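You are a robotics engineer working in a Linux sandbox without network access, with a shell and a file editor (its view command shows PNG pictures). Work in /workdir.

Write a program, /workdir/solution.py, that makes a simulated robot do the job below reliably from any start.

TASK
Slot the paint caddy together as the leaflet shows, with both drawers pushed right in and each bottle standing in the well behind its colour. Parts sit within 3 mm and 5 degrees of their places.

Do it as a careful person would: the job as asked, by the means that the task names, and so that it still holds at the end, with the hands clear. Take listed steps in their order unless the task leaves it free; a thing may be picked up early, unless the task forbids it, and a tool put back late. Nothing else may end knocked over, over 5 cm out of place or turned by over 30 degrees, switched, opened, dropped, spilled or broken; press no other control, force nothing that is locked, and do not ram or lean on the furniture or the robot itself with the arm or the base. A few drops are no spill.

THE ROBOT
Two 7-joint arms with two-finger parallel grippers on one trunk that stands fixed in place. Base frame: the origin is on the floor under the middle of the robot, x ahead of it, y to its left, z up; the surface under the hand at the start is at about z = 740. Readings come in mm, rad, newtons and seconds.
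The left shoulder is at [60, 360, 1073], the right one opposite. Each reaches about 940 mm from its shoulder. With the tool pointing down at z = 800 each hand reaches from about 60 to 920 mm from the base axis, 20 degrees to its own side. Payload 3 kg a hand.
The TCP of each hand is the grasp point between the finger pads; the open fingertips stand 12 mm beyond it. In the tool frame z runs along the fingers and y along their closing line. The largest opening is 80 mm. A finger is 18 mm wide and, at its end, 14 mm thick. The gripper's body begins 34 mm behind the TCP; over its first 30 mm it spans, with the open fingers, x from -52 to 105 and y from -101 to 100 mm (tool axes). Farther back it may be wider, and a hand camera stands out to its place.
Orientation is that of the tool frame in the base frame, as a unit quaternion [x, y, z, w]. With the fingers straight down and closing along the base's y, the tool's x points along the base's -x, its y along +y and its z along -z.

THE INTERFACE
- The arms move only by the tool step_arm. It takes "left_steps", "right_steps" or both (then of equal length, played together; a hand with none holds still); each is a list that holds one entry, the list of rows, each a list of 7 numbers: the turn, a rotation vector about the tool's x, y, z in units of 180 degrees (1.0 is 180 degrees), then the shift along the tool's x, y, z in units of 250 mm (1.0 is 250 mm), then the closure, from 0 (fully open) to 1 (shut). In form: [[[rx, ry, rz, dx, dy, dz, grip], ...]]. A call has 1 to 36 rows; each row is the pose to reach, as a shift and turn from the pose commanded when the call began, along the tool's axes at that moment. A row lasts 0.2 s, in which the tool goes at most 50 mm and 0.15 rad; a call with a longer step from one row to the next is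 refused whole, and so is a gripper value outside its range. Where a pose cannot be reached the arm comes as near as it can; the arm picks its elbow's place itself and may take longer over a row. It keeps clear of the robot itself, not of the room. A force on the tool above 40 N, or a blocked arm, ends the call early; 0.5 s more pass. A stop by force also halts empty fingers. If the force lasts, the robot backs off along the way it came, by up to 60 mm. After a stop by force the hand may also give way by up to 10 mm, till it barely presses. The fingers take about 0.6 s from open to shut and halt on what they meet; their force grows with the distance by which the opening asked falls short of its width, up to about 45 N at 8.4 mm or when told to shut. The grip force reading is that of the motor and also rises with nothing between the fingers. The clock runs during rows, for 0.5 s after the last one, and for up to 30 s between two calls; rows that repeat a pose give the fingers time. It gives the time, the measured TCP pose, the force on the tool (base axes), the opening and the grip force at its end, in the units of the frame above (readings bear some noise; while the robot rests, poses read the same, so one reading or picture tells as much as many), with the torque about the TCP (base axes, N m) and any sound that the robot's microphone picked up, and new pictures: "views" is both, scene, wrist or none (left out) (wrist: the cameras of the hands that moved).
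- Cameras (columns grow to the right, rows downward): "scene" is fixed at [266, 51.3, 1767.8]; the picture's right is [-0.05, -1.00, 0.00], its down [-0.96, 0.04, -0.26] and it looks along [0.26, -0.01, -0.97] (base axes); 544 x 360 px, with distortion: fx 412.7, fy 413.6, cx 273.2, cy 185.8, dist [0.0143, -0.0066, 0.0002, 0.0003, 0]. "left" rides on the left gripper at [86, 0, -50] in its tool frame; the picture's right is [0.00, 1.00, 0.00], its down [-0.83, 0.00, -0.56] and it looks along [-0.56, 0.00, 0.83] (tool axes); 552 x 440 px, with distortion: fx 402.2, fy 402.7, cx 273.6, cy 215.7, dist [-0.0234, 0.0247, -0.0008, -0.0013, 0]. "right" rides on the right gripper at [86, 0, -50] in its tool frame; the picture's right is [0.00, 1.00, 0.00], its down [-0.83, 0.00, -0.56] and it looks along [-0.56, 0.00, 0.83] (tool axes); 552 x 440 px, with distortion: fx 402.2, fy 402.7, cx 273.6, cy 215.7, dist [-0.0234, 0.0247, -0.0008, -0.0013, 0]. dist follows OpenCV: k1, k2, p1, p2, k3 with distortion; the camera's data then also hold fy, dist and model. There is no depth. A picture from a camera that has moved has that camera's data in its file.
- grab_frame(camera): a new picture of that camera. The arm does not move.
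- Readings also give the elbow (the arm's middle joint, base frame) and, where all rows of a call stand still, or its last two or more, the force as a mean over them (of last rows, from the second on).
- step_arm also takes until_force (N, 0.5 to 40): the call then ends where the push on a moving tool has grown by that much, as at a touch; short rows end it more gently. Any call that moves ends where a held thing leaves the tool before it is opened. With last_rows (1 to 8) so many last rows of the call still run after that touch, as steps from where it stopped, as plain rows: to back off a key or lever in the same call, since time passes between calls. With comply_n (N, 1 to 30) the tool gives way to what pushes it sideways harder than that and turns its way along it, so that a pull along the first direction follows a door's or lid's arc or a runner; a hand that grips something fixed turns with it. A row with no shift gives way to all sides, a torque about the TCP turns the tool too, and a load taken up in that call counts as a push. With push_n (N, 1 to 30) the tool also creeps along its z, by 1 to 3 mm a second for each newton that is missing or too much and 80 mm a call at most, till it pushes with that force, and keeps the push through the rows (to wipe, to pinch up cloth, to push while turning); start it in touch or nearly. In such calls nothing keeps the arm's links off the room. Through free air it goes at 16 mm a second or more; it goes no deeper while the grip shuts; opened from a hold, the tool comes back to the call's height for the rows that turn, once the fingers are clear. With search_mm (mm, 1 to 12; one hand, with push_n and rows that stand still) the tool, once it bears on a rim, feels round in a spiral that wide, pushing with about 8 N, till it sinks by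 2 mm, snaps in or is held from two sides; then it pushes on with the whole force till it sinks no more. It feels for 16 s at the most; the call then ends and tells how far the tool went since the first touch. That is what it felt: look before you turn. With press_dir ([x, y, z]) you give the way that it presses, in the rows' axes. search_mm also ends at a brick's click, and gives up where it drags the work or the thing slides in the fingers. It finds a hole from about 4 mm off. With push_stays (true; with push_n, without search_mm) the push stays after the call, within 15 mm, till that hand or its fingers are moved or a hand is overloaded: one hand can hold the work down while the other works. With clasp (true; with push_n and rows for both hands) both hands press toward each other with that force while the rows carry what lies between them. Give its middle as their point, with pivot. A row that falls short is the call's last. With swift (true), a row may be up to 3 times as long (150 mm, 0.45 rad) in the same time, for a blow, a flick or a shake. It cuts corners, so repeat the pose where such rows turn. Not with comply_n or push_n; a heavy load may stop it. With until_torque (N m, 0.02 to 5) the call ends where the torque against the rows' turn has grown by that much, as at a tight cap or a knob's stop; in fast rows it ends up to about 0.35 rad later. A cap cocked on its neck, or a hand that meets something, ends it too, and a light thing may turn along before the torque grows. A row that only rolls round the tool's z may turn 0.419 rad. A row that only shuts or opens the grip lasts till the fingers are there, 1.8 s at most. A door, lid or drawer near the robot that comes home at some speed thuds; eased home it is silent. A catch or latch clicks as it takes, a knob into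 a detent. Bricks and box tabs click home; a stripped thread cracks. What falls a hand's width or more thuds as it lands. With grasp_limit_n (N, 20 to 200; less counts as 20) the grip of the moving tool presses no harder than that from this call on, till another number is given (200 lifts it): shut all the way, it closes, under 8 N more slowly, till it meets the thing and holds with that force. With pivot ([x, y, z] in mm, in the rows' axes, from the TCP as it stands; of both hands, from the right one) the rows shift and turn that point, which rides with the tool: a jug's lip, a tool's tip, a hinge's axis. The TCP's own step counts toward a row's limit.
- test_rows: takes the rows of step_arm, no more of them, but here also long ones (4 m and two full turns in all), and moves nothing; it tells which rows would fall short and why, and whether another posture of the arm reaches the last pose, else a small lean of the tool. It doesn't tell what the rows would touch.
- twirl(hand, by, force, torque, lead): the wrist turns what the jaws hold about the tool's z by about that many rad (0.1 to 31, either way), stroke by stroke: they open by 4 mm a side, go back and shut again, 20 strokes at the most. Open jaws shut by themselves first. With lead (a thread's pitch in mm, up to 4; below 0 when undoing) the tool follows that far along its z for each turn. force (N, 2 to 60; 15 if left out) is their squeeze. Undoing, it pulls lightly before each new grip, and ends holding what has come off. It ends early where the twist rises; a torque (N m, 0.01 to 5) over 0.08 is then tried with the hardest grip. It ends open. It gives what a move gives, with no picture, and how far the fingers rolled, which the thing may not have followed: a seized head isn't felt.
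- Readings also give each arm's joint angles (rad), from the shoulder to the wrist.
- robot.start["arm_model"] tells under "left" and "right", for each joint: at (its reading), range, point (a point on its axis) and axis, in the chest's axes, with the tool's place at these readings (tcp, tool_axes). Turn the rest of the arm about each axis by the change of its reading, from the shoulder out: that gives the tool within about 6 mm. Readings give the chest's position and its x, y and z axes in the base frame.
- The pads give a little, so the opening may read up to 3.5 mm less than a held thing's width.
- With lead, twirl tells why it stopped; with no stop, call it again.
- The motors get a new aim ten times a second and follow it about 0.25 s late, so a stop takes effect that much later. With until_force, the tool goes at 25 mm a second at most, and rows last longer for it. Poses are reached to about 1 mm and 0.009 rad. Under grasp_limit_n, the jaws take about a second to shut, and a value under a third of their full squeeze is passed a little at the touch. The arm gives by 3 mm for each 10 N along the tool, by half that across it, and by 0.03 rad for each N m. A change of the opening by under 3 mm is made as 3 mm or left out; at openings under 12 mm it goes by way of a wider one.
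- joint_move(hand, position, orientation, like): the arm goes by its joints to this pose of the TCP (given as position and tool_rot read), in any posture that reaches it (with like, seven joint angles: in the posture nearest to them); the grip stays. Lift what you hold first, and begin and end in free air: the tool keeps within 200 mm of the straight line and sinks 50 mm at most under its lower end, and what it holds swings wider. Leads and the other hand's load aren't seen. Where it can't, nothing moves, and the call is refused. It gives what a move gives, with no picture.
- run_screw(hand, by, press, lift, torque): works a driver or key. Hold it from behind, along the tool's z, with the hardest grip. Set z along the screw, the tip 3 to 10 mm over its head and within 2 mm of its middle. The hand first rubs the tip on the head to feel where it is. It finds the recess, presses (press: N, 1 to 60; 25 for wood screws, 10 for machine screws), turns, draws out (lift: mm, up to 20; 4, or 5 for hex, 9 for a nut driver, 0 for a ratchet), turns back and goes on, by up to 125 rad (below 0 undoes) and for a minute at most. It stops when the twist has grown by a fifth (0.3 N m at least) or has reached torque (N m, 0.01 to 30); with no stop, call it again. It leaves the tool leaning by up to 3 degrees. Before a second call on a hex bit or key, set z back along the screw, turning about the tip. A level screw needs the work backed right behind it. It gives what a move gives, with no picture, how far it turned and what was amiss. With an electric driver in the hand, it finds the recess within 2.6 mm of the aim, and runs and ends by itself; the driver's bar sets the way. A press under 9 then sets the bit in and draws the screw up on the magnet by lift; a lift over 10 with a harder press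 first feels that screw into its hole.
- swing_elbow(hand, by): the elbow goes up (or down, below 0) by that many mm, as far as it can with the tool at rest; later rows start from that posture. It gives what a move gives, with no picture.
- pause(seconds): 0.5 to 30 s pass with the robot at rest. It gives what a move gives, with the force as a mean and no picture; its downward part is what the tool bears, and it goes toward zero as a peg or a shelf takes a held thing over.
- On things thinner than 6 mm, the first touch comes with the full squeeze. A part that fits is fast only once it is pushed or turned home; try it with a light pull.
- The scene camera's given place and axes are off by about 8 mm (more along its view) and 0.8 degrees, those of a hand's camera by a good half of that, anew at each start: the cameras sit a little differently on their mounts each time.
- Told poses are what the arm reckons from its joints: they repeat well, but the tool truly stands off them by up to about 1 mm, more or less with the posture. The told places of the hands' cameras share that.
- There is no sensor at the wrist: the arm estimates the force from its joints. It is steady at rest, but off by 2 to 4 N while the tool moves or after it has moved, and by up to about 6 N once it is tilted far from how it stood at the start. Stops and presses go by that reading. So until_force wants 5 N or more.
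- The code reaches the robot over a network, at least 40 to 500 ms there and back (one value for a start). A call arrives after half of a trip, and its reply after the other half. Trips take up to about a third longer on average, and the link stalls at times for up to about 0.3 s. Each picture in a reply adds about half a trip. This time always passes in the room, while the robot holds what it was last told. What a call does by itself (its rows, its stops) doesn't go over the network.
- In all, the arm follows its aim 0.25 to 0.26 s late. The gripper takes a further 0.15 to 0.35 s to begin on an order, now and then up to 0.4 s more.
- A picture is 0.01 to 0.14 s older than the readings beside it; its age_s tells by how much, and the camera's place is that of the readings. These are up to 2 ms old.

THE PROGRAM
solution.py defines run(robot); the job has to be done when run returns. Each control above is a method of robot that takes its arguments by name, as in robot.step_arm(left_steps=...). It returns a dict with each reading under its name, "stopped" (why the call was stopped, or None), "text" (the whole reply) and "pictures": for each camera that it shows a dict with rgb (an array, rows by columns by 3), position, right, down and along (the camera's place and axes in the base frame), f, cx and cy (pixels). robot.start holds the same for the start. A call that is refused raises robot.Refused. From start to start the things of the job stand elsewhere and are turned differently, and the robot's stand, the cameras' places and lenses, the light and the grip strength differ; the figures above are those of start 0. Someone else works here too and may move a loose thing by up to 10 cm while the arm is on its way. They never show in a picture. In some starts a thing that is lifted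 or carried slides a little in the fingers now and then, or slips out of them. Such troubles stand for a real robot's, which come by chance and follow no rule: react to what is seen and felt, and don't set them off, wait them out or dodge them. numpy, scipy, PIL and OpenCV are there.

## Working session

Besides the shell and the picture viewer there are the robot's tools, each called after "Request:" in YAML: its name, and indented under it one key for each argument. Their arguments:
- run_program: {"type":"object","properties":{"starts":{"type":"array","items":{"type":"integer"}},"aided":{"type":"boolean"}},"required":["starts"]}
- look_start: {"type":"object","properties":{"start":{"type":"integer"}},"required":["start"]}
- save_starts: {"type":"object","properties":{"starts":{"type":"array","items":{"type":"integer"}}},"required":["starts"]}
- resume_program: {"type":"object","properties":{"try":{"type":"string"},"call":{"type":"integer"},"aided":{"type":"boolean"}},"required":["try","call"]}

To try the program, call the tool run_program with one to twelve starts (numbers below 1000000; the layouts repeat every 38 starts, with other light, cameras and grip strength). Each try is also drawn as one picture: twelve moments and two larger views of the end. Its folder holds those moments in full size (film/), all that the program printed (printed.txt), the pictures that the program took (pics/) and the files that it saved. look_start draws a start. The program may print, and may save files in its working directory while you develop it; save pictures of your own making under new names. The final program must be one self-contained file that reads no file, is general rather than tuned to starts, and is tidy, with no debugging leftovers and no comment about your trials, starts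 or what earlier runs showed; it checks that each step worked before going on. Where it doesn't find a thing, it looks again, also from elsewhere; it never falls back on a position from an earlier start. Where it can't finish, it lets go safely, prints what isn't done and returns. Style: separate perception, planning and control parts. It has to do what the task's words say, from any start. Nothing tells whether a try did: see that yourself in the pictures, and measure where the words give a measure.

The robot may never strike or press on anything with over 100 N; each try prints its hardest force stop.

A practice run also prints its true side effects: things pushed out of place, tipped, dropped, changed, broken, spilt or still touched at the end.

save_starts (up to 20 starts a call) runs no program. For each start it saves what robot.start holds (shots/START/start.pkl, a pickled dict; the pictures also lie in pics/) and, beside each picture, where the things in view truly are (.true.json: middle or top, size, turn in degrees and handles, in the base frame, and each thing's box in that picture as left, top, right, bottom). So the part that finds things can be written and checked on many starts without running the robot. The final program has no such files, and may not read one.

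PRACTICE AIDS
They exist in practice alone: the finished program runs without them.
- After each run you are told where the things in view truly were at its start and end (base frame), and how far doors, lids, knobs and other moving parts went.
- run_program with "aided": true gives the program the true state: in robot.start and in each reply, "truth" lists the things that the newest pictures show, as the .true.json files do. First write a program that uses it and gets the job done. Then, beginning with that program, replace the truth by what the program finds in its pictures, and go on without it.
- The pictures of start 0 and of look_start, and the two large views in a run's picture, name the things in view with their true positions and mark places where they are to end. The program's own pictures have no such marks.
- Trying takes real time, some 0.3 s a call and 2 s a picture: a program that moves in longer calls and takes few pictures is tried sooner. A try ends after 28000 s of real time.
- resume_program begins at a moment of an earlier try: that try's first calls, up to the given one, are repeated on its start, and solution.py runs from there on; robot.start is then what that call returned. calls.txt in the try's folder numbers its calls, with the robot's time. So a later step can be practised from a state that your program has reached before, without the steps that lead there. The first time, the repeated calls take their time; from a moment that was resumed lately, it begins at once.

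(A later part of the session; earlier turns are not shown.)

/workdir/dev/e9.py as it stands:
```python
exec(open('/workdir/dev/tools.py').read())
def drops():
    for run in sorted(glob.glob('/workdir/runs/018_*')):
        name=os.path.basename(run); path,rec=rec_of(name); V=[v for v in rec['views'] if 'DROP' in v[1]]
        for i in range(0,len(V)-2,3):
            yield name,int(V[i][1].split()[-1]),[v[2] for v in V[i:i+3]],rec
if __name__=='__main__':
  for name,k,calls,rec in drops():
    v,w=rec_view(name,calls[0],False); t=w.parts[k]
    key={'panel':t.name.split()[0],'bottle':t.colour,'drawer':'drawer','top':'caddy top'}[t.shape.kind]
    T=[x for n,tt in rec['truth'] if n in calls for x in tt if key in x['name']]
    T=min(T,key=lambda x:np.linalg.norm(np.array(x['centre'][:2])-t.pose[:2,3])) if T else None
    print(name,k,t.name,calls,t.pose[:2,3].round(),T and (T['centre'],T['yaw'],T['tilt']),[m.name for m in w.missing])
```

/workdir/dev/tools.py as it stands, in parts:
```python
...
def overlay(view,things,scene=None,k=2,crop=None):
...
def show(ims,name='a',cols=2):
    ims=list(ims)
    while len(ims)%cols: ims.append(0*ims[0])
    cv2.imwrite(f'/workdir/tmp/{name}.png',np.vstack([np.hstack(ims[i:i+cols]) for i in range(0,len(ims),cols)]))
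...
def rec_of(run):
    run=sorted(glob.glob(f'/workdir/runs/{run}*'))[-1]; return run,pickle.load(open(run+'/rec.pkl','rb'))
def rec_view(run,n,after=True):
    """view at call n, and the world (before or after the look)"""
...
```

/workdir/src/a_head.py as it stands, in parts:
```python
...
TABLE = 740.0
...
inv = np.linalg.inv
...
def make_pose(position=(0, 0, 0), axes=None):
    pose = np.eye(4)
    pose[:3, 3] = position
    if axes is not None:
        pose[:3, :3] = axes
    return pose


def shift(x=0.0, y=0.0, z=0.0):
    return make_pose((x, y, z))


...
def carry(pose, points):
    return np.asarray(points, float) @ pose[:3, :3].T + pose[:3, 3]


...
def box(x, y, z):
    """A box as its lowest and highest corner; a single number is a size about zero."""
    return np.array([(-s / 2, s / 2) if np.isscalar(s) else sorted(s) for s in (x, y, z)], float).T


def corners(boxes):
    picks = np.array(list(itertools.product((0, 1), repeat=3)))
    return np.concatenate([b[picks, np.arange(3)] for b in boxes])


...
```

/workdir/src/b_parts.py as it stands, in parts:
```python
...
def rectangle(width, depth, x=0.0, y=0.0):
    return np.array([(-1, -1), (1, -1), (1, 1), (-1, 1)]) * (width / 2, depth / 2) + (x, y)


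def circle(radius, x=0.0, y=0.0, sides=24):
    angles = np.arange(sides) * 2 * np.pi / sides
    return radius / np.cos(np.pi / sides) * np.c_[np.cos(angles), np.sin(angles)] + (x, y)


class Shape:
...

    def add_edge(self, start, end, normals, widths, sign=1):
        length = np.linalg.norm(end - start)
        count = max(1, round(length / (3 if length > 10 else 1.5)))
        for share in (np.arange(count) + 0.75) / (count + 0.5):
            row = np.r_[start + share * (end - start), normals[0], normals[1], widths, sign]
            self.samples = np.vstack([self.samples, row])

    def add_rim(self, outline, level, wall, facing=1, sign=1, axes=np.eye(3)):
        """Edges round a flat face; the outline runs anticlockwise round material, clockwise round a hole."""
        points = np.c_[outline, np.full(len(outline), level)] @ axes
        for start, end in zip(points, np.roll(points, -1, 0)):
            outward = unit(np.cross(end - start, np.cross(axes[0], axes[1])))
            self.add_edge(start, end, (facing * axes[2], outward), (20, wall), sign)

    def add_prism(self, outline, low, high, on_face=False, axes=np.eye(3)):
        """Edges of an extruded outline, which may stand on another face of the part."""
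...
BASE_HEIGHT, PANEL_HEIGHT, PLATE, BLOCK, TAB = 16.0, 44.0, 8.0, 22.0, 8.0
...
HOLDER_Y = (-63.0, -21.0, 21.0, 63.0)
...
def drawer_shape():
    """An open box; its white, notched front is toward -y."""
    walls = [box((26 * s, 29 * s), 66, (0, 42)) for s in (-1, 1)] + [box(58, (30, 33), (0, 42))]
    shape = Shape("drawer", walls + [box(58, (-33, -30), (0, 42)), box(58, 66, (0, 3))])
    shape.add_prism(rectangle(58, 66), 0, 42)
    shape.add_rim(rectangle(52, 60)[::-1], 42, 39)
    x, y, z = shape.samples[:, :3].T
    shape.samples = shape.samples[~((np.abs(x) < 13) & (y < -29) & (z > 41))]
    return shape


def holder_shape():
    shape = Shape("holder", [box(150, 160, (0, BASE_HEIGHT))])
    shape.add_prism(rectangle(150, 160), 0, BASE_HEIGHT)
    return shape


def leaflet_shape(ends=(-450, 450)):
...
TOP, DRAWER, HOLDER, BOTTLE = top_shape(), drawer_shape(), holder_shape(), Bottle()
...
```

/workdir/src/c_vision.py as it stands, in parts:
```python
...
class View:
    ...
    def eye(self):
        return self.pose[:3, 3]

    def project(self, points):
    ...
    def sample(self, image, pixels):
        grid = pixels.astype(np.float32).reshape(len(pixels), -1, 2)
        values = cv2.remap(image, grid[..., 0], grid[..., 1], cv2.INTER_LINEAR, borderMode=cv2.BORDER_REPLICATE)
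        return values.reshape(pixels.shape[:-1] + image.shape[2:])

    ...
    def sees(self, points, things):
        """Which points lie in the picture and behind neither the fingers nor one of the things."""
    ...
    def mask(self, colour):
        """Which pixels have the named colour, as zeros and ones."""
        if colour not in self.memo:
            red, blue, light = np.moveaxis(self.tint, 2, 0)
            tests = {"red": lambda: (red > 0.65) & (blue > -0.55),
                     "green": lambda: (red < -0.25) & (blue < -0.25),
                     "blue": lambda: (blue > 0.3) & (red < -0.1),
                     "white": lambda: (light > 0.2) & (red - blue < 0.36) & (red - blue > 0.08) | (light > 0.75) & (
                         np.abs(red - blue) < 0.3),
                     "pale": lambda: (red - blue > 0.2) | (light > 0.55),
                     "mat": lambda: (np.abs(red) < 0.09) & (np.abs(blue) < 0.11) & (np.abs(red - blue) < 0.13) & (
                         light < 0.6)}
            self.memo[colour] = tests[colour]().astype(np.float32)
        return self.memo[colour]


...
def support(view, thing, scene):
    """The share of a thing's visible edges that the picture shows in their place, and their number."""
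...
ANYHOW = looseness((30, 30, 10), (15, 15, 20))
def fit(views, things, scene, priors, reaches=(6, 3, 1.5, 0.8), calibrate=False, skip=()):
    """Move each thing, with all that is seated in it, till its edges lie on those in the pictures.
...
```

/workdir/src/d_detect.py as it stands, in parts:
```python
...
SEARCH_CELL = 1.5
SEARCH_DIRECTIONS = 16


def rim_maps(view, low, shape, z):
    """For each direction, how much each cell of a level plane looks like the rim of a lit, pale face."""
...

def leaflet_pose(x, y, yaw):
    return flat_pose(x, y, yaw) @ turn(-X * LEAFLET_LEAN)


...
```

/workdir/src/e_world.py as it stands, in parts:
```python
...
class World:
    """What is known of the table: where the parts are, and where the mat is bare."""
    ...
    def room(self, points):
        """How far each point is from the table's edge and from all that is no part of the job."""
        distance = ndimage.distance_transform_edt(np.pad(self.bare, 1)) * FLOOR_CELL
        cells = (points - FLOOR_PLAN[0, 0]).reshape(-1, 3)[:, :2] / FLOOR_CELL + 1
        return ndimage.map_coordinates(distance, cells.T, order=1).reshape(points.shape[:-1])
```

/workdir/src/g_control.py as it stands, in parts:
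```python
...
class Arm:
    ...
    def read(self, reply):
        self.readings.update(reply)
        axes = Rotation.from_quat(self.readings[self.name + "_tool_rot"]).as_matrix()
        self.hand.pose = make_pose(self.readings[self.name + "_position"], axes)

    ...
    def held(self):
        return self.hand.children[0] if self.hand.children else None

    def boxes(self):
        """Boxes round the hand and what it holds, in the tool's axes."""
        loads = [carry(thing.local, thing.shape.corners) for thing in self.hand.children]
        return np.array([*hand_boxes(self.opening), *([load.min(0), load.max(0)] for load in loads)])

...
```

```bash
cd /workdir; python - <<'E'
def sub(f,a,b,n=1):
    s=open(f).read(); assert s.count(a)>=1,(f,a); open(f,'w').write(s.replace(a,b) if n==0 else s.replace(a,b,n))
f='src/b_parts.py'
sub(f,"""    shape.add_prism(rectangle(150, 160), 0, BASE_HEIGHT)
    return shape""","""    shape.add_prism(rectangle(150, 160), 0, BASE_HEIGHT)
    for y, length in zip(HOLDER_Y, (30.5, 30.5, 30.5, 80.5)):
        shape.add_rim(rectangle(length, 6.5, 0, y)[::-1], BASE_HEIGHT, 8)
    return shape""")
sub(f,"""    def add_edge(self, start""","""    def filling(self):
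        \"\"\"Points spread through the part.\"\"\"
        return np.array([point for low, high in self.boxes for point in itertools.product(*(
            np.linspace(a + 2, b - 2, int((b - a) / 14) + 2) if b - a > 9 else [(a + b) / 2] for a, b in zip(low, high)))])

    def add_edge(self, start""")
f='src/c_vision.py'
sub(f,"""                     "mat": lambda""","""                     "birch": lambda: ((red - blue > 0.16) | (light > 0.55)) & (2 * red + blue < 0.21) & (red > -0.05),
                     "mat": lambda""")
f='src/d_detect.py'
sub(f,"""def leaflet_pose(""",'''def silhouette(view, things):
    image = np.zeros(view.rgb.shape[:2], np.uint8)
    for thing in things:
        for points in carry(thing.pose, thing.shape.corners).reshape(-1, 8, 3):
            cv2.fillConvexPoly(image, cv2.convexHull(view.project(points).round().astype(np.int32)), 1)
    return cv2.dilate(image, np.ones((5, 5))) > 0


def evidence(views, colour, grid, others):
    """For each point of a grid in space, how much the views speak for something unknown of this colour there."""
    total = np.zeros(grid.shape[:-1], np.float32)
    for view in views:
        explained = silhouette(view, [other for other in others if other.shape is not HOLDER and colour == "birch"])
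        votes = np.where(view.mask(colour) > 0, np.where(explained, 0.2, 1), -2).astype(np.float32)
        total += view.sample(votes, view.project(grid)) * np.array([view.sees(points, others) for points in grid.reshape(
            len(grid), -1, 3)]).reshape(total.shape)
    for other in others:
        local = carry(inv(other.pose), grid)
        for low, high in other.shape.boxes[:, :, None, None, None]:
            total[((local > low + 2) & (local < high - 2)).all(-1)] = -2
    return total


def propose_in_space(views, thing, others, centre, count=12):
    """Likely poses, in any attitude, of a thing near the centre: those that best fill its colour in all views."""
    low = np.r_[centre[:2] - 160, TABLE - SPACE_CELL]
    grid = low + SPACE_CELL * np.moveaxis(np.indices((81, 81, 38)), 0, -1)
    others = [other for other in others if np.linalg.norm(other.pose[:2, 3] - centre[:2]) < 330]
    if thing.shape is BOTTLE:
        layers = {thing.colour: np.array([(*p, z) for p in circle(7, sides=4) for z in (3, 11, 39, 45)]),
                  "white": np.array([(0, 0, z) for z in (25, 57, 63, 73)])}
    else:
        layers = {"birch": thing.shape.filling()}
    middle = thing.shape.boxes[0].mean(0)
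    fields = [evidence(views, colour, grid, others) for colour in layers]

    def scores(places, attitudes):
        total = 0.0
        for field, points in zip(fields, layers.values()):
            cells = ((points - middle) @ attitudes.as_matrix().swapaxes(1, 2) + places[:, None] - low) / SPACE_CELL
            total += ndimage.map_coordinates(field, cells.reshape(-1, 3).T, order=1, cval=-4).reshape(len(places), -1).mean(1)
        return total

    random = np.random.default_rng(0)
    likely = ndimage.gaussian_filter(np.maximum(fields[0], 0) ** 2, 2).ravel().argsort()[-2500:]
    places, attitudes = np.tile(grid.reshape(-1, 3)[likely], (16, 1)), Rotation.random(16 * len(likely), random)
    for spread in np.geomspace(1, 0.1, 30):
        # At first the best of all guesses are kept, and then the best of each one's variations.
        merits = scores(places, attitudes)
        best = merits.argsort()[-150:] if spread == 1 else merits.reshape(150, -1).argmax(1) + 12 * np.arange(150)
        steps = spread * random.normal(size=(150 * 12, 6)) * (np.arange(150 * 12) % 12 > 0)[:, None]
        places = places[best.repeat(12)] + 5 * steps[:, :3]
        attitudes = Rotation.from_rotvec(0.2 * steps[:, 3:]) * attitudes[best.repeat(12)]
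    poses, outlines = [], []
    for k in 12 * np.argsort(-merits[best]):
        pose = make_pose(places[k], attitudes[k].as_matrix()) @ shift(*-middle)
        outline = carry(pose, np.outer((0, 78), Z) if thing.shape is BOTTLE else thing.shape.corners)
        if len(poses) < count and all(np.linalg.norm(outline[:, None] - o, axis=2).min(1).max() > 5 for o in outlines):
            poses.append(pose)
            outlines.append(outline)
    return poses


def detect_in_space(views, thing, others, centre):
    """Search several views for a thing that may have fallen anyhow. It gets the pose found, or keeps its own."""
    scene, best = others + [thing], (0.0, thing.pose)
    for pose in propose_in_space(views, thing, others, centre):
        thing.pose = pose
        fit(views, [thing], scene, [ANYHOW], (5, 3, 2, 1.2, 0.8))
        shares, counts = np.array([support(view, thing, scene) for view in views]).T
        share = shares @ counts / (counts.sum() + 15)
        if DEBUG: print('   ', share.round(2), shares, counts, pose[:3, 3], thing.pose[:3, 3], np.degrees(np.arccos(abs(thing.pose[2, 2]))).round())
        if share > best[0]:
            best = (share, thing.pose)
    thing.pose = best[1]
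    return best[0]


def leaflet_pose(''')
sub(f,"SEARCH_DIRECTIONS = 16\n","SEARCH_DIRECTIONS = 16\nSPACE_CELL = 4.0\nDEBUG = False\n")
E
cat > dev/e10.py <<'E'
exec(open('/workdir/dev/e9.py').read().split("if __name__")[0])
sel=sys.argv[1:]; ims=[]; worlds={}
for idx,(name,k,calls,rec) in enumerate(drops()):
    vs=[rec_view(name,c,False)[0] for c in calls]; w=rec_view(name,calls[0],False)[1]; t=w.parts[k]
    found=worlds.setdefault(name,{})
    if sel and t.shape.kind not in sel and str(idx) not in sel: continue
    DEBUG=str(idx) in sel
    for kk,p in found.items():
        if w.parts[kk] in w.missing and kk!=k: w.parts[kk].pose=p; w.missing.remove(w.parts[kk])
    key={'panel':t.name.split()[0],'bottle':t.colour,'drawer':'drawer','top':'caddy top'}[t.shape.kind]
    t0=time.time(); sh=detect_in_space(vs,t,w.scene(),t.pose[:3,3])
    if sh>.6: found[k]=t.pose
    c=carry(t.pose,(t.shape.corners.min(0)+t.shape.corners.max(0))/2)
    T=[x for n,tt in rec['truth'] if n in calls for x in tt if key in x['name']]
    T=min(T,key=lambda x:np.linalg.norm(np.array(x['centre'])-c))
    print(idx,name[4:],t.name,'share %.2f'%sh,c.round(),np.degrees(np.arccos(t.pose[2,2])).round(),'true',T['centre'],T['tilt'],'err %.1f'%np.linalg.norm(c-T['centre']),'%.1fs'%(time.time()-t0),flush=True)
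    for v in vs:
        im=overlay(v,[t],w.scene()+[t],k=2); u=(np.array([552,440])-v.project(c))*2; x,y=np.clip(u-180,0,[1104-360,880-360]).astype(int); ims.append(cv2.putText(cv2.resize(im[y:y+360,x:x+360],(260,260),interpolation=cv2.INTER_AREA),str(idx),(4,14),0,.5,(0,255,255)))
show(ims[:36],cols=6 if len(ims)>3 else 3)
E
python dev/e10.py panel
```

```text
0 start0 back panel share 0.82 [670. 300. 753.] 112.0 true [671.0, 300.0, 754.0] 113 err 1.1 2.8s
1 start0 short panel share 0.89 [530. 302. 788.] 90.0 true [530.0, 301.0, 789.0] 90 err 1.1 2.6s
2 start0 short panel share 0.80 [485. 207. 743.] 90.0 true [485.0, 207.0, 743.0] 90 err 0.4 2.6s
3 start0 short panel share 0.87 [601. 272. 777.] 180.0 true [601.0, 272.0, 778.0] 0 err 0.8 2.4s
9 start10 short panel share 0.82 [657. 139. 759.] 91.0 true [657.0, 138.0, 759.0] 90 err 0.9 2.4s
10 start10 short panel share 0.82 [595. 134. 778.] 28.0 true [594.0, 134.0, 778.0] 29 err 0.7 2.4s
16 start5 short panel share 0.90 [657.  52. 790.] 90.0 true [657.0, 52.0, 789.0] 90 err 0.7 2.1s
17 start5 short panel share 0.69 [629. 114. 759.] 90.0 true [629.0, 114.0, 759.0] 90 err 0.3 2.7s
18 start5 back panel share 0.22 [867.  36. 758.] 146.0 true [709.0, 121.0, 769.0] 63 err 179.8 2.8s
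23 start7 back panel share 0.74 [747. 254. 752.] 76.0 true [745.0, 253.0, 752.0] 105 err 1.8 3.1s
24 start7 short panel share 0.78 [630.  85. 743.] 91.0 true [629.0, 85.0, 743.0] 90 err 1.5 2.6s
25 start7 short panel share 0.84 [624. 187. 759.] 90.0 true [622.0, 187.0, 759.0] 90 err 1.6 2.7s
26 start7 short panel share 0.58 [659. 199. 775.] 115.0 true [657.0, 202.0, 778.0] 0 err 4.9 2.8s
32 start8 short panel share 0.73 [578.  97. 754.] 116.0 true [577.0, 97.0, 755.0] 116 err 1.3 3.0s
33 start8 back panel share 0.47 [815.  39. 806.] 76.0 true [691.0, 145.0, 773.0] 59 err 166.5 3.1s
```

```bash
cd /workdir; python dev/e10.py 16 17 18 25 26 32 33 > tmp/o.txt; grep -v "^    " tmp/o.txt; grep -B12 "^18 \|^33 " tmp/o.txt | cut -c1-130; python - <<'E'
exec(open('/workdir/dev/tools.py').read())
ims=[]
for name,c in (('018_start5',80),('018_start8',63),('018_start7',98)):
    v,w=rec_view(name,c,False); ims+= [v.rgb.astype(np.uint8)[::-1,::-1,::-1], (np.dstack([v.mask('birch'),v.mask('birch'),silhouette(v,[t for t in w.scene() if t.shape is not HOLDER])])*255).astype(np.uint8)[::-1,::-1]]
show([ims[i] for i in (0,2,4,1,3,5)],cols=3)
E
```

```text
16 start5 short panel share 0.90 [657.  52. 790.] 90.0 true [657.0, 52.0, 789.0] 90 err 0.7 2.2s
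17 start5 short panel share 0.69 [629. 114. 759.] 90.0 true [629.0, 114.0, 759.0] 90 err 0.3 2.5s
18 start5 back panel share 0.22 [867.  36. 758.] 146.0 true [709.0, 121.0, 769.0] 63 err 179.8 2.6s
25 start7 short panel share 0.37 [740. 264. 754.] 75.0 true [657.0, 202.0, 778.0] 0 err 106.6 2.2s
26 start7 short panel share 0.23 [743. 265. 766.] 87.0 true [657.0, 202.0, 778.0] 0 err 107.4 2.0s
32 start8 short panel share 0.73 [578.  97. 754.] 116.0 true [577.0, 97.0, 755.0] 116 err 1.3 3.1s
33 start8 back panel share 0.47 [815.  39. 806.] 76.0 true [691.0, 145.0, 773.0] 59 err 166.5 3.2s
    0.14 [0.08 0.17 0.21] [78. 75. 77.] [855.42  33.62 767.95] [854.9   35.73 769.37] 27.0
    0.16 [0.06 0.27 0.19] [78. 75. 77.] [857.74  33.19 766.54] [857.93  33.67 767.04] 30.0
    0.14 [0.17 0.12 0.16] [78. 75. 77.] [857.38  32.65 770.16] [855.28  32.34 771.53] 41.0
    0.14 [0.15 0.15 0.15] [78. 78. 75.] [854.33  33.37 775.32] [849.    34.03 780.52] 34.0
    0.19 [0.09 0.25 0.24] [75. 75. 78.] [860.22  33.17 768.49] [861.67  33.13 765.45] 33.0
    0.17 [0.08 0.23 0.25] [78. 75. 77.] [859.41  32.9  769.07] [859.01  33.82 768.69] 35.0
    0.22 [0.22 0.2  0.29] [78. 75. 77.] [863.31  34.61 766.42] [866.95  35.72 758.3 ] 34.0
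    0.18 [0.06 0.25 0.26] [78. 75. 77.] [854.57  32.2  777.18] [853.2   31.41 775.86] 34.0
    0.19 [0.1  0.24 0.26] [78. 75. 77.] [857.69  32.69 769.49] [858.44  32.7  767.92] 32.0
    0.17 [0.13 0.17 0.26] [ 87. 103.  82.] [840.9   29.99 789.44] [840.8   27.08 790.09] 62.0
    0.09 [0.05 0.13 0.11] [75. 78. 75.] [856.38  33.59 775.18] [853.54  34.31 777.01] 32.0
    0.16 [0.14 0.16 0.21] [78. 75. 78.] [853.06  31.96 774.53] [851.22  30.94 778.14] 30.0
18 start5 back panel share 0.22 [867.  36. 758.] 146.0 true [709.0, 121.0, 769.0] 63 err 179.8 2.6s
--
    0.19 [0.21 0.06 0.43] [38. 36. 30.] [818.11  47.21 799.92] [817.9   47.92 799.8 ] 87.0
    0.29 [0.28 0.2  0.51] [46. 40. 37.] [817.74  38.29 801.27] [817.07  35.94 799.5 ] 73.0
    0.39 [0.15 0.22 0.57] [ 33.  36. 111.] [816.18  47.71 804.68] [815.45  49.91 803.97] 90.0
    0.46 [0.24 0.28 0.64] [ 37.  40. 122.] [816.69  46.54 802.91] [815.77  47.58 803.54] 83.0
    0.47 [0.22 0.33 0.64] [ 37.  33. 121.] [818.13  37.84 801.18] [815.09  38.91 805.67] 76.0
    0.42 [0.22 0.27 0.59] [ 32.  33. 106.] [816.19  45.6  805.88] [815.47  47.13 804.  ] 89.0
    0.26 [0.24 0.2  0.45] [41. 49. 38.] [817.41  37.78 802.56] [814.77  39.99 805.85] 70.0
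    0.28 [0.26 0.24 0.5 ] [38. 34. 30.] [815.96  38.49 805.25] [815.18  38.25 805.15] 76.0
    0.3 [0.28 0.2  0.52] [46. 54. 46.] [817.75  41.42 801.46] [815.39  41.19 804.01] 65.0
    0.45 [0.43 0.07 0.62] [ 30.  30. 113.] [817.63  46.31 800.47] [816.31  46.48 801.79] 84.0
    0.25 [0.26 0.16 0.48] [31. 45. 33.] [814.5   39.73 809.58] [811.64  40.76 814.55] 68.0
    0.44 [0.37 0.21 0.63] [ 35.  57. 117.] [817.86  32.11 801.17] [817.4   32.31 798.89] 85.0
33 start8 back panel share 0.47 [815.  39. 806.] 76.0 true [691.0, 145.0, 773.0] 59 err 166.5 3.2s
```

View /workdir/tmp/a.png

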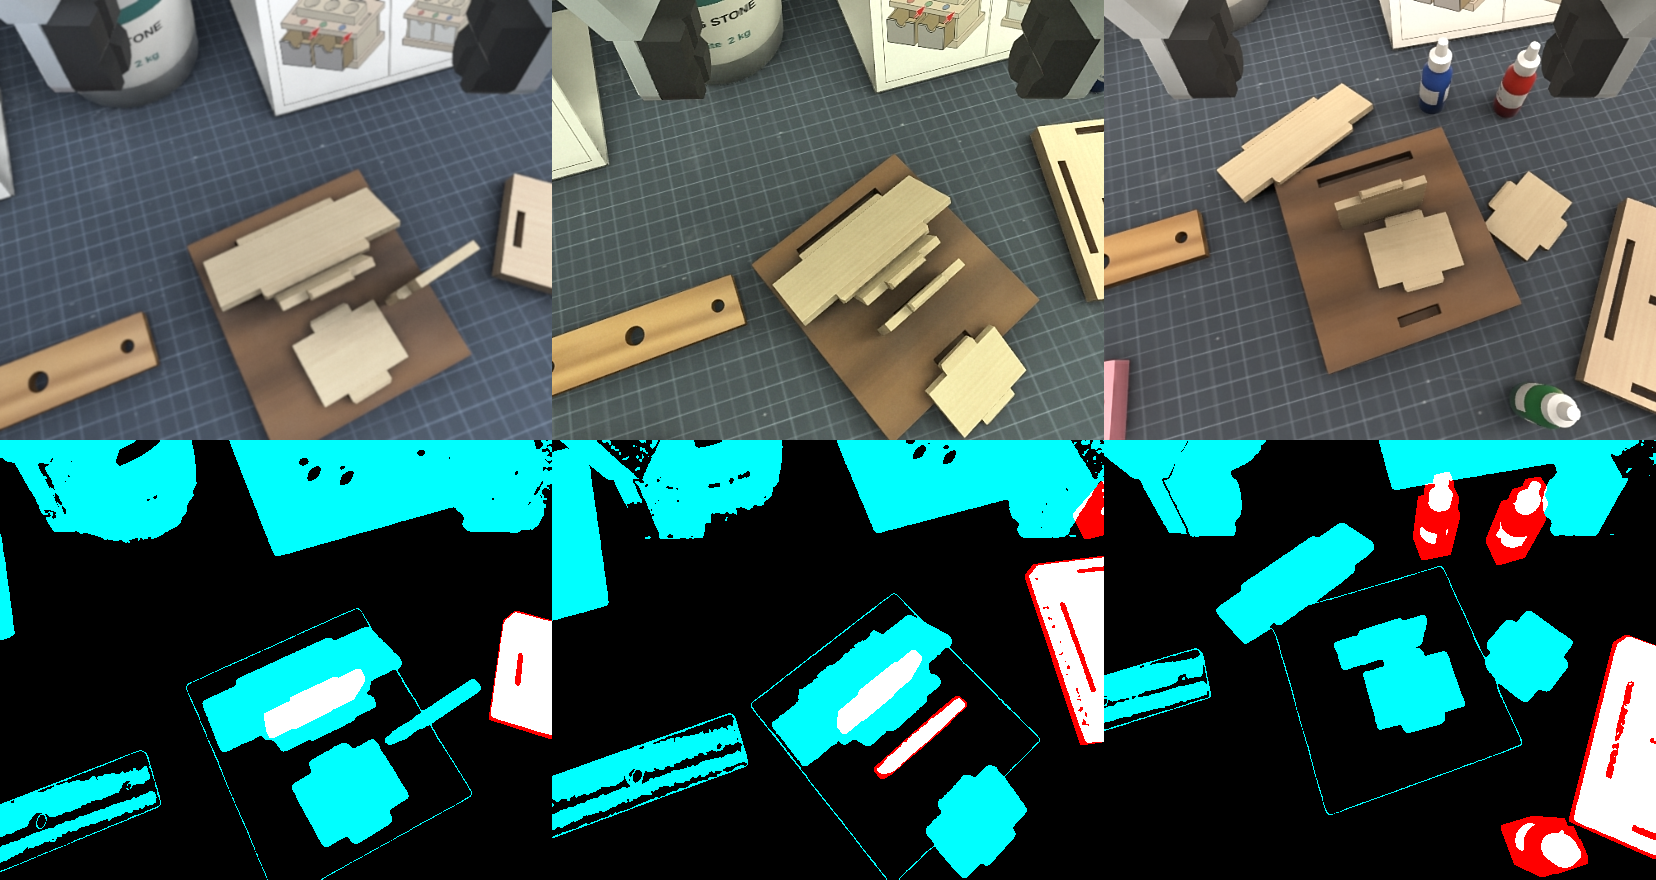

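```bash
cd /workdir; python - <<'E'
def sub(f,a,b,n=1):
    s=open(f).read(); assert s.count(a)>=1,(f,a); open(f,'w').write(s.replace(a,b) if n==0 else s.replace(a,b,n))
f='src/d_detect.py'
s=open(f).read(); a=s.index('def evidence('); b=s.index('def propose_in_space')
s=s[:a]+'''def evidence(views, colour, grid, others, room):
    """For each point of a grid in space, how much the views speak for something unknown of this colour there."""
    total = np.zeros(grid.shape[:-1])
    for view in views:
        pixels, ground = view.project(grid), view.eye + (grid - view.eye) * (TABLE - view.eye[2]) / (grid - view.eye)[..., 2:]
        known = silhouette(view, [other for other in others if other.shape is not HOLDER and colour == "birch"])
        explained = (view.sample(known, pixels) > 0) | (room(ground) < 4)
        seen = np.array([view.sees(points.reshape(-1, 3), others) for points in grid]).reshape(total.shape)
        total += seen * np.where(view.sample(view.mask(colour), pixels) > 0.5, np.where(explained, 0.2, 1), -2)
    for other in others:
        local = carry(inv(other.pose), grid)
        for low, high in other.shape.boxes:
            total[((local > low + 2) & (local < high - 2)).all(-1)] = -2
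    return np.where(room(grid) < 4, np.minimum(total, 0), total)


'''+s[b:]
s=s.replace("return cv2.dilate(image, np.ones((5, 5))) > 0","return cv2.dilate(image, np.ones((5, 5)))")
s=s.replace("def propose_in_space(views, thing, others, centre, count=12)","def propose_in_space(views, thing, others, centre, room, count=12)").replace("evidence(views, colour, grid, others) for","evidence(views, colour, grid, others, room) for")
s=s.replace("def detect_in_space(views, thing, others, centre)","def detect_in_space(views, thing, others, centre, room)").replace("in propose_in_space(views, thing, others, centre)","in propose_in_space(views, thing, others, centre, room)")
open(f,'w').write(s)
sub('dev/e10.py',"w.scene(),t.pose[:3,3])","w.scene(),t.pose[:3,3],w.room)")
E
python dev/e10.py
```

```text
0 start0 back panel share 0.82 [670. 300. 753.] 112.0 true [671.0, 300.0, 754.0] 113 err 1.1 2.7s
1 start0 short panel share 0.89 [530. 302. 788.] 90.0 true [530.0, 301.0, 789.0] 90 err 1.1 2.5s
2 start0 short panel share 0.80 [485. 207. 743.] 90.0 true [485.0, 207.0, 743.0] 90 err 0.4 2.4s
3 start0 short panel share 0.87 [601. 272. 777.] 0.0 true [601.0, 272.0, 778.0] 0 err 0.8 2.4s
4 start0 drawer share 0.96 [ 610. -241.  761.] 0.0 true [610.0, -241.0, 761.0] 0 err 0.5 3.2s
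5 start0 red bottle share 0.83 [699.   7. 751.] 93.0 true [699.0, 6.0, 752.0] 90 err 1.5 6.2s
6 start0 green bottle share 0.77 [640. -36. 752.] 93.0 true [640.0, -35.0, 752.0] 90 err 0.8 4.6s
7 start0 blue bottle share 0.86 [537. -90. 751.] 91.0 true [537.0, -90.0, 752.0] 90 err 1.0 5.3s
8 start0 top share 0.23 [ 710. -195.  804.] 71.0 true [709.0, -197.0, 751.0] 0 err 53.4 4.7s
9 start10 short panel share 0.82 [657. 139. 759.] 89.0 true [657.0, 138.0, 759.0] 90 err 0.9 3.0s
10 start10 short panel share 0.82 [595. 134. 778.] 152.0 true [594.0, 134.0, 778.0] 29 err 0.7 2.9s
11 start10 drawer share 0.38 [ 655. -450.  770.] 83.0 true [658.0, -446.0, 761.0] 0 err 10.3 2.9s
12 start10 red bottle share 0.49 [817. -75. 776.] 8.0 true [816.0, -74.0, 779.0] 0 err 3.6 4.8s
13 start10 green bottle share 0.89 [ 541. -128.  753.] 92.0 true [541.0, -127.0, 752.0] 90 err 1.6 3.9s
14 start10 blue bottle share 0.87 [686.  23. 752.] 92.0 true [686.0, 24.0, 752.0] 90 err 0.8 4.7s
15 start10 top share 0.15 [ 654. -448.  790.] 114.0 true [767.0, -427.0, 751.0] 0 err 121.2 3.4s
16 start5 short panel share 0.90 [657.  52. 790.] 90.0 true [657.0, 52.0, 789.0] 90 err 0.7 2.5s
17 start5 short panel share 0.69 [629. 114. 759.] 90.0 true [629.0, 114.0, 759.0] 90 err 0.3 2.6s
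18 start5 back panel share 0.79 [710. 122. 770.] 63.0 true [709.0, 121.0, 769.0] 63 err 1.1 2.8s
19 start5 red bottle share 0.82 [ 549. -316.  752.] 89.0 true [549.0, -317.0, 752.0] 90 err 0.8 4.3s
20 start5 green bottle share 0.84 [ 664. -264.  751.] 92.0 true [664.0, -264.0, 752.0] 90 err 0.8 4.4s
21 start5 blue bottle share 0.80 [452. -28. 752.] 89.0 true [452.0, -28.0, 752.0] 90 err 0.7 4.3s
22 start5 top share 0.92 [ 767. -422.  752.] 0.0 true [767.0, -422.0, 751.0] 0 err 0.8 3.9s
23 start7 back panel share 0.75 [747. 253. 752.] 104.0 true [745.0, 253.0, 752.0] 105 err 1.8 3.2s
24 start7 short panel share 0.78 [630.  85. 743.] 91.0 true [629.0, 85.0, 743.0] 90 err 1.5 2.8s
25 start7 short panel share 0.84 [624. 187. 759.] 90.0 true [622.0, 187.0, 759.0] 90 err 1.6 2.7s
26 start7 short panel share 0.86 [659. 203. 777.] 0.0 true [657.0, 202.0, 778.0] 0 err 1.9 2.7s
27 start7 drawer share 0.30 [ 577. -262.  777.] 83.0 true [582.0, -259.0, 761.0] 0 err 17.5 2.6s
28 start7 red bottle share 0.86 [683.  79. 751.] 91.0 true [681.0, 79.0, 752.0] 90 err 2.7 5.2s
29 start7 green bottle share 0.79 [471.  87. 750.] 93.0 true [468.0, 87.0, 752.0] 90 err 3.1 5.2s
30 start7 blue bottle share 0.80 [801.  44. 752.] 92.0 true [799.0, 43.0, 752.0] 90 err 2.4 4.6s
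31 start7 top share 0.20 [ 718. -290.  780.] 74.0 true [712.0, -288.0, 751.0] 0 err 30.0 3.6s
32 start8 short panel share 0.73 [578.  97. 754.] 64.0 true [577.0, 97.0, 755.0] 116 err 1.3 3.1s
33 start8 back panel share 0.25 [704. 148. 770.] 13.0 true [691.0, 145.0, 773.0] 59 err 14.1 2.9s
34 start8 drawer share 0.77 [ 478. -167.  761.] 179.0 true [478.0, -167.0, 761.0] 0 err 0.6 3.4s
35 start8 red bottle share 0.81 [ 726. -197.  751.] 93.0 true [726.0, -198.0, 752.0] 90 err 1.1 6.1s
36 start8 green bottle share 0.83 [525. -59. 779.] 1.0 true [525.0, -60.0, 779.0] 0 err 1.1 4.8s
37 start8 blue bottle share 0.72 [ 778. -150.  753.] 90.0 true [778.0, -150.0, 752.0] 90 err 1.0 5.5s
38 start8 top share 0.25 [ 759. -311.  770.] 115.0 true [740.0, -313.0, 751.0] 0 err 27.0 3.9s
```

```bash
cd /workdir; python - <<'E'
def sub(f,a,b,n=1):
    s=open(f).read(); assert s.count(a)>=1,(f,a); open(f,'w').write(s.replace(a,b) if n==0 else s.replace(a,b,n))
f='src/d_detect.py'
sub(f,"        total = 0.0\n        for field","        total = -0.02 * places[:, 2]\n        for field")
sub('src/b_parts.py',"np.linspace(a + 2, b - 2,","np.linspace(a + 3, b - 3,")
E
python dev/e10.py top drawer panel | cut -c1-130
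```

```text
0 start0 back panel share 0.82 [670. 300. 753.] 68.0 true [671.0, 300.0, 754.0] 113 err 1.1 3.1s
1 start0 short panel share 0.89 [530. 302. 788.] 90.0 true [530.0, 301.0, 789.0] 90 err 1.1 2.8s
2 start0 short panel share 0.80 [485. 207. 743.] 90.0 true [485.0, 207.0, 743.0] 90 err 0.4 2.6s
3 start0 short panel share 0.87 [601. 272. 777.] 180.0 true [601.0, 272.0, 778.0] 0 err 0.8 2.9s
4 start0 drawer share 0.86 [ 610. -241.  761.] 180.0 true [610.0, -241.0, 761.0] 0 err 0.3 3.6s
8 start0 top share 0.98 [ 709. -197.  751.] 0.0 true [709.0, -197.0, 751.0] 0 err 0.5 3.6s
9 start10 short panel share 0.82 [657. 139. 759.] 89.0 true [657.0, 138.0, 759.0] 90 err 0.9 2.7s
10 start10 short panel share 0.82 [595. 134. 778.] 28.0 true [594.0, 134.0, 778.0] 29 err 0.7 2.9s
11 start10 drawer share 0.36 [ 660. -445.  769.] 84.0 true [658.0, -446.0, 761.0] 0 err 8.6 3.3s
15 start10 top share 0.25 [ 776. -420.  759.] 47.0 true [767.0, -427.0, 751.0] 0 err 14.3 3.8s
16 start5 short panel share 0.90 [657.  52. 790.] 90.0 true [657.0, 52.0, 789.0] 90 err 0.7 2.7s
17 start5 short panel share 0.69 [629. 114. 759.] 90.0 true [629.0, 114.0, 759.0] 90 err 0.3 3.1s
18 start5 back panel share 0.79 [709. 122. 770.] 117.0 true [709.0, 121.0, 769.0] 63 err 1.1 3.0s
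22 start5 top share 0.92 [ 767. -422.  752.] 0.0 true [767.0, -422.0, 751.0] 0 err 0.8 3.9s
23 start7 back panel share 0.74 [747. 254. 752.] 104.0 true [745.0, 253.0, 752.0] 105 err 1.8 3.1s
24 start7 short panel share 0.78 [630.  85. 743.] 89.0 true [629.0, 85.0, 743.0] 90 err 1.6 2.8s
25 start7 short panel share 0.84 [624. 187. 759.] 90.0 true [622.0, 187.0, 759.0] 90 err 1.6 2.8s
26 start7 short panel share 0.86 [659. 203. 777.] 0.0 true [657.0, 202.0, 778.0] 0 err 1.9 3.0s
27 start7 drawer share 0.43 [ 583. -260.  758.] 176.0 true [582.0, -259.0, 761.0] 0 err 3.8 3.0s
31 start7 top share 0.99 [ 712. -288.  751.] 0.0 true [712.0, -288.0, 751.0] 0 err 0.5 3.7s
32 start8 short panel share 0.73 [578.  97. 754.] 116.0 true [577.0, 97.0, 755.0] 116 err 1.3 3.4s
33 start8 back panel share 0.25 [704. 148. 771.] 13.0 true [691.0, 145.0, 773.0] 59 err 13.5 3.4s
34 start8 drawer share 0.77 [ 478. -167.  761.] 179.0 true [478.0, -167.0, 761.0] 0 err 0.6 3.6s
38 start8 top share 0.23 [ 759. -309.  745.] 20.0 true [740.0, -313.0, 751.0] 0 err 20.2 3.8s
```

```bash
cd /workdir; python - <<'E'
def sub(f,a,b,n=1):
    s=open(f).read(); assert s.count(a)>=1,(f,a); open(f,'w').write(s.replace(a,b) if n==0 else s.replace(a,b,n))
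f='src/d_detect.py'
sub(f,"""    if thing.shape is BOTTLE:
        layers = {thing.colour: np.array([(*p, z) for p in circle(7, sides=4) for z in (3, 11, 39, 45)]),
                  "white": np.array([(0, 0, z) for z in (25, 57, 63, 73)])}
    else:
        layers = {"birch": thing.shape.filling()}
    middle = thing.shape.boxes[0].mean(0)
    fields = [evidence(views, colour, grid, others, room) for colour in layers]
""","""    field = evidence(views, thing.colour or "birch", grid, others, room)
    if thing.shape is BOTTLE:
        layers = [(field, np.array([(*p, z) for p in circle(7, sides=4) for z in (3, 11, 39, 45)])),
                  (evidence(views, "white", grid, others, room), np.outer((25, 57, 63, 73), Z))]
    else:
        layers = [(field, thing.shape.filling()), (-0.6 * np.maximum(field, 0), thing.shape.girdle())]
    middle = (thing.shape.corners.min(0) + thing.shape.corners.max(0)) / 2
""")
sub(f,"for field, points in zip(fields, layers.values()):","for values, points in layers:")
sub(f,"ndimage.map_coordinates(field, cells","ndimage.map_coordinates(values, cells")
sub(f,"np.maximum(fields[0], 0)","np.maximum(field, 0)")
sub('src/b_parts.py',"    def add_edge(self, start","""    def girdle(self):
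        \"\"\"Points that lie closely round the part, where it is widest.\"\"\"
        low, high = self.corners.min(0), self.corners.max(0)
        ring = np.array([(a, b) for a, b in itertools.product(np.linspace(-1, 1, 7), repeat=2) if max(abs(a), abs(b)) == 1])
        return np.insert(ring, (high - low).argmin(), 0, axis=1) * ((high - low) / 2 + 6) + self.boxes[0].mean(0)

    def add_edge(self, start""")
sub('src/b_parts.py',"walls + [box(58, (-33, -30), (0, 42)), box(58, 66, (0, 3))])","walls + [box(58, (-33, -30), (0, 42)), box(58, 66, (0, 3))])")
s=open('src/b_parts.py').read().replace("((high - low) / 2 + 6) + self.boxes[0].mean(0)","((high - low) / 2 + 6) + (low + high) / 2"); open('src/b_parts.py','w').write(s)
E
python dev/e10.py top drawer panel | cut -c1-130
```

```text
0 start0 back panel share 0.82 [670. 300. 753.] 68.0 true [671.0, 300.0, 754.0] 113 err 1.1 2.9s
1 start0 short panel share 0.89 [530. 302. 788.] 90.0 true [530.0, 301.0, 789.0] 90 err 1.1 2.7s
2 start0 short panel share 0.80 [485. 207. 743.] 90.0 true [485.0, 207.0, 743.0] 90 err 0.4 2.7s
3 start0 short panel share 0.87 [601. 272. 777.] 180.0 true [601.0, 272.0, 778.0] 0 err 0.8 2.5s
4 start0 drawer share 0.96 [ 610. -241.  761.] 0.0 true [610.0, -241.0, 761.0] 0 err 0.5 3.2s
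8 start0 top share 0.98 [ 709. -197.  751.] 0.0 true [709.0, -197.0, 751.0] 0 err 0.5 3.5s
9 start10 short panel share 0.82 [657. 139. 759.] 89.0 true [657.0, 138.0, 759.0] 90 err 0.9 2.6s
10 start10 short panel share 0.82 [595. 134. 778.] 152.0 true [594.0, 134.0, 778.0] 29 err 0.7 2.7s
11 start10 drawer share 0.96 [ 658. -446.  762.] 0.0 true [658.0, -446.0, 761.0] 0 err 0.6 2.8s
15 start10 top share 0.98 [ 767. -427.  752.] 0.0 true [767.0, -427.0, 751.0] 0 err 1.1 3.5s
16 start5 short panel share 0.90 [657.  52. 790.] 90.0 true [657.0, 52.0, 789.0] 90 err 0.7 2.3s
17 start5 short panel share 0.69 [629. 114. 759.] 90.0 true [629.0, 114.0, 759.0] 90 err 0.3 2.6s
18 start5 back panel share 0.79 [709. 122. 770.] 63.0 true [709.0, 121.0, 769.0] 63 err 1.2 2.6s
22 start5 top share 0.92 [ 767. -422.  752.] 0.0 true [767.0, -422.0, 751.0] 0 err 0.8 3.3s
23 start7 back panel share 0.74 [747. 254. 752.] 104.0 true [745.0, 253.0, 752.0] 105 err 1.8 3.1s
24 start7 short panel share 0.78 [630.  85. 743.] 91.0 true [629.0, 85.0, 743.0] 90 err 1.6 2.7s
25 start7 short panel share 0.84 [624. 187. 759.] 90.0 true [622.0, 187.0, 759.0] 90 err 1.6 2.8s
26 start7 short panel share 0.86 [659. 203. 777.] 0.0 true [657.0, 202.0, 778.0] 0 err 1.9 2.8s
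27 start7 drawer share 0.90 [ 582. -259.  761.] 0.0 true [582.0, -259.0, 761.0] 0 err 0.7 2.8s
31 start7 top share 0.99 [ 712. -288.  751.] 0.0 true [712.0, -288.0, 751.0] 0 err 0.5 3.5s
32 start8 short panel share 0.73 [578.  97. 754.] 64.0 true [577.0, 97.0, 755.0] 116 err 1.3 3.0s
33 start8 back panel share 0.48 [694. 146. 773.] 129.0 true [691.0, 145.0, 773.0] 59 err 3.3 3.0s
34 start8 drawer share 0.94 [ 478. -167.  761.] 0.0 true [478.0, -167.0, 761.0] 0 err 0.5 3.6s
38 start8 top share 0.24 [ 759. -309.  745.] 21.0 true [740.0, -313.0, 751.0] 0 err 20.2 3.9s
```

```bash
cd /workdir; cat > dev/e11.py <<'E'
# true pose of the held part in the tool frame at each look, against the estimate
exec(open('/workdir/dev/tools.py').read())
for path in sorted(glob.glob(f'/workdir/runs/{sys.argv[1]}*')):
    run=os.path.basename(path); rec=rec_of(run)[1]; truth=dict(rec['truth']); last=None
    for r in rec['views']:
        st=r[13]; held=[k for k,(p,_,_) in enumerate(st['parts'][:12]) if p is not None and p>=12]
        if not held or r[12] is None or r[2] not in truth: last=None; continue
        k=held[0]; t=World().parts[k]; pose=dict(r[12])[k]; c=carry(pose,(t.shape.corners.min(0)+t.shape.corners.max(0))/2)
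        key={'panel':t.name.split()[0],'bottle':t.colour,'drawer':'drawer','top':'caddy top'}[t.shape.kind]
        T=[x for x in truth[r[2]] if key in x['name']]
        if not T: continue
        T=min(T,key=lambda x:np.linalg.norm(np.array(x['centre'])-c)); e=(c-T['centre'])@r[4][:3,:3]; tilt=np.degrees(np.arccos(abs(pose[2,2])))
        own=carry(inv(r[4]),T['centre']); moved=0 if last is None else np.linalg.norm(own-last); last=own
        if np.abs(e).max()>2 or abs(tilt-min(T['tilt'],180-T['tilt']))>2.5 or moved>2 or min(T['tilt'],180-T['tilt'])>2: print(run[4:],r[1][:4],r[1][-22:],t.name,'err',e.round(1),'tilt',tilt.round(1),T['tilt'],'moved',round(moved,1),'lean',np.degrees(np.arccos(-r[4][2,2])).round())
E
python dev/e11.py 019; python dev/e11.py 017
```

```text
start14 235  art>slot_in>hover>look blue bottle err [ 2.3 -0.2 -1.3] tilt 1.4 0 moved 0 lean 15.0
start16 256  art>slot_in>hover>look green bottle err [ 1.8 -0.1 -3. ] tilt 6.8 0 moved 0 lean 15.0
start16 258  t>slot_in>line_up>look green bottle err [ 1.7 -0.3 -3.1] tilt 0.6 7 moved 0.6 lean 8.0
start17 258  t>slot_in>line_up>look green bottle err [ 3.7 -0.  -3. ] tilt 4.2 2 moved 0.4 lean 2.0
start17 260  t>slot_in>line_up>look green bottle err [ 3.8 -0.1 -3.3] tilt 0.3 6 moved 0.2 lean 6.0
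start17 274  art>slot_in>hover>look red bottle err [ 2.3 -0.4 -0.9] tilt 3.4 0 moved 0 lean 0.0
start17 276  t>slot_in>line_up>look red bottle err [ 2.2  0.1 -0.8] tilt 0.4 3 moved 0.5 lean 3.0
start2 284  art>slot_in>hover>look blue bottle err [ 4.   0.9 -2.9] tilt 2.7 0 moved 0 lean 15.0
start2 286  t>slot_in>line_up>look blue bottle err [ 4.6  0.6 -3.3] tilt 0.3 3 moved 0.7 lean 17.0
start2 291  t>slot_in>line_up>look blue bottle err [ 4.2  0.1 -3.9] tilt 0.4 3 moved 1.1 lean 17.0
start2 295  t>slot_in>line_up>look blue bottle err [ 4.6  0.  -3.9] tilt 0.4 3 moved 0.6 lean 17.0
start2 300  t>slot_in>line_up>look blue bottle err [ 4.5  0.2 -3.6] tilt 0.3 3 moved 0.5 lean 18.0
start2 306   recover>set_down>look blue bottle err [ 3.7  1.1 -4.1] tilt 0.3 3 moved 1.1 lean 18.0
start2 356  art>slot_in>hover>look red bottle err [-1.6  0.2  0.3] tilt 2.8 0 moved 0 lean 30.0
start2 360  t>slot_in>line_up>look red bottle err [-1.5 -0.4  1.4] tilt 0.3 3 moved 1.2 lean 27.0
start2 365  t>slot_in>line_up>look red bottle err [-1.6 -0.2  1.1] tilt 1.3 6 moved 0.4 lean 27.0
start2 367  t>slot_in>line_up>look red bottle err [-1.9  0.2  1.6] tilt 1.4 4 moved 0.8 lean 29.0
start2 370  t>slot_in>line_up>look red bottle err [-1.9  0.   0.7] tilt 0.3 3 moved 0.9 lean 30.0
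start2 374  t>slot_in>line_up>look red bottle err [-2.5  0.1  0.6] tilt 1.4 6 moved 0.5 lean 30.0
start2 376  t>slot_in>line_up>look red bottle err [-2.7  0.3  0.8] tilt 0.5 4 moved 0.3 lean 31.0
start2 380  t>slot_in>line_up>look red bottle err [-2.5 -0.2  1.3] tilt 1.6 9 moved 1.1 lean 32.0
start2 382  t>slot_in>line_up>look red bottle err [-4.  -1.   1.3] tilt 0.9 7 moved 1.2 lean 33.0
start2 384  t>slot_in>line_up>look red bottle err [-3.8 -1.1  1.5] tilt 0.6 7 moved 0.4 lean 34.0
start2 389   recover>set_down>look red bottle err [-4.  -0.9  1.5] tilt 0.6 9 moved 0.6 lean 35.0
start3 280  art>slot_in>hover>look green bottle err [2.4 0.8 0.1] tilt 2.3 0 moved 0 lean nan
start3 285  t>slot_in>line_up>look green bottle err [ 3.1  0.1 -1.3] tilt 0.9 2 moved 1.1 lean 3.0
start3 288  t>slot_in>line_up>look green bottle err [ 4.   0.2 -1.2] tilt 0.6 3 moved 0.5 lean 3.0
start3 290  t>slot_in>line_up>look green bottle err [ 3.3  0.6 -1.6] tilt 0.4 4 moved 1.0 lean 4.0
start3 295  t>slot_in>line_up>look green bottle err [ 4.3  0.8 -2.1] tilt 0.1 4 moved 0.5 lean 5.0
start3 300  t>slot_in>line_up>look green bottle err [ 5.   0.4 -1.9] tilt 0.4 4 moved 0.6 lean 4.0
start3 304  t>slot_in>line_up>look green bottle err [ 4.9  0.8 -3. ] tilt 0.3 4 moved 1.0 lean 5.0
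start3 309   recover>set_down>look green bottle err [ 5.  -0.8 -2.2] tilt 0.2 5 moved 2.1 lean 5.0
start3 324  art>slot_in>hover>look green bottle err [ 5.2  0.5 -2.8] tilt 4.6 1 moved 0 lean 0.0
start3 326  t>slot_in>line_up>look green bottle err [ 4.8  0.2 -2.9] tilt 0.3 4 moved 0.6 lean 4.0
start3 333  t>slot_in>line_up>look green bottle err [ 4.7  0.6 -3. ] tilt 0.4 5 moved 0.7 lean 4.0
start3 338  t>slot_in>line_up>look green bottle err [ 4.8  0.9 -2.5] tilt 0.4 5 moved 0.5 lean 5.0
start3 342  t>slot_in>line_up>look green bottle err [ 4.9  0.6 -2.9] tilt 0.4 5 moved 0.6 lean 4.0
start3 347   recover>set_down>look green bottle err [ 4.8 -0.6 -2.5] tilt 0.2 5 moved 1.4 lean 5.0
start3 384  art>slot_in>hover>look red bottle err [ 5.2  0.2 -3.5] tilt 6.9 1 moved 0 lean 14.0
start3 387  t>slot_in>line_up>look red bottle err [1.3 0.9 0.4] tilt 3.5 7 moved 2.3 lean 7.0
start3 391  t>slot_in>line_up>look red bottle err [ 2.  -0.1 -0.9] tilt 0.6 4 moved 1.3 lean 11.0
start4 64 c way>park>set_down>look red bottle err [ 2.8  0.6 -2.7] tilt 3.8 1 moved 0 lean 0.0/workdir/dev/e11.py:14: RuntimeWarning: invalid value encountered in arccos
  if np.abs(e).max()>2 or abs(tilt-min(T['tilt'],180-T['tilt']))>2.5 or moved>2 or min(T['tilt'],180-T['tilt'])>2: print(run[4:],r[1][:4],r[1][-22:],t.name,'err',e.round(1),'tilt',tilt.round(1),T['tilt'],'moved',round(moved,1),'lean',np.degrees(np.arccos(-r[4][2,2])).round())
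```

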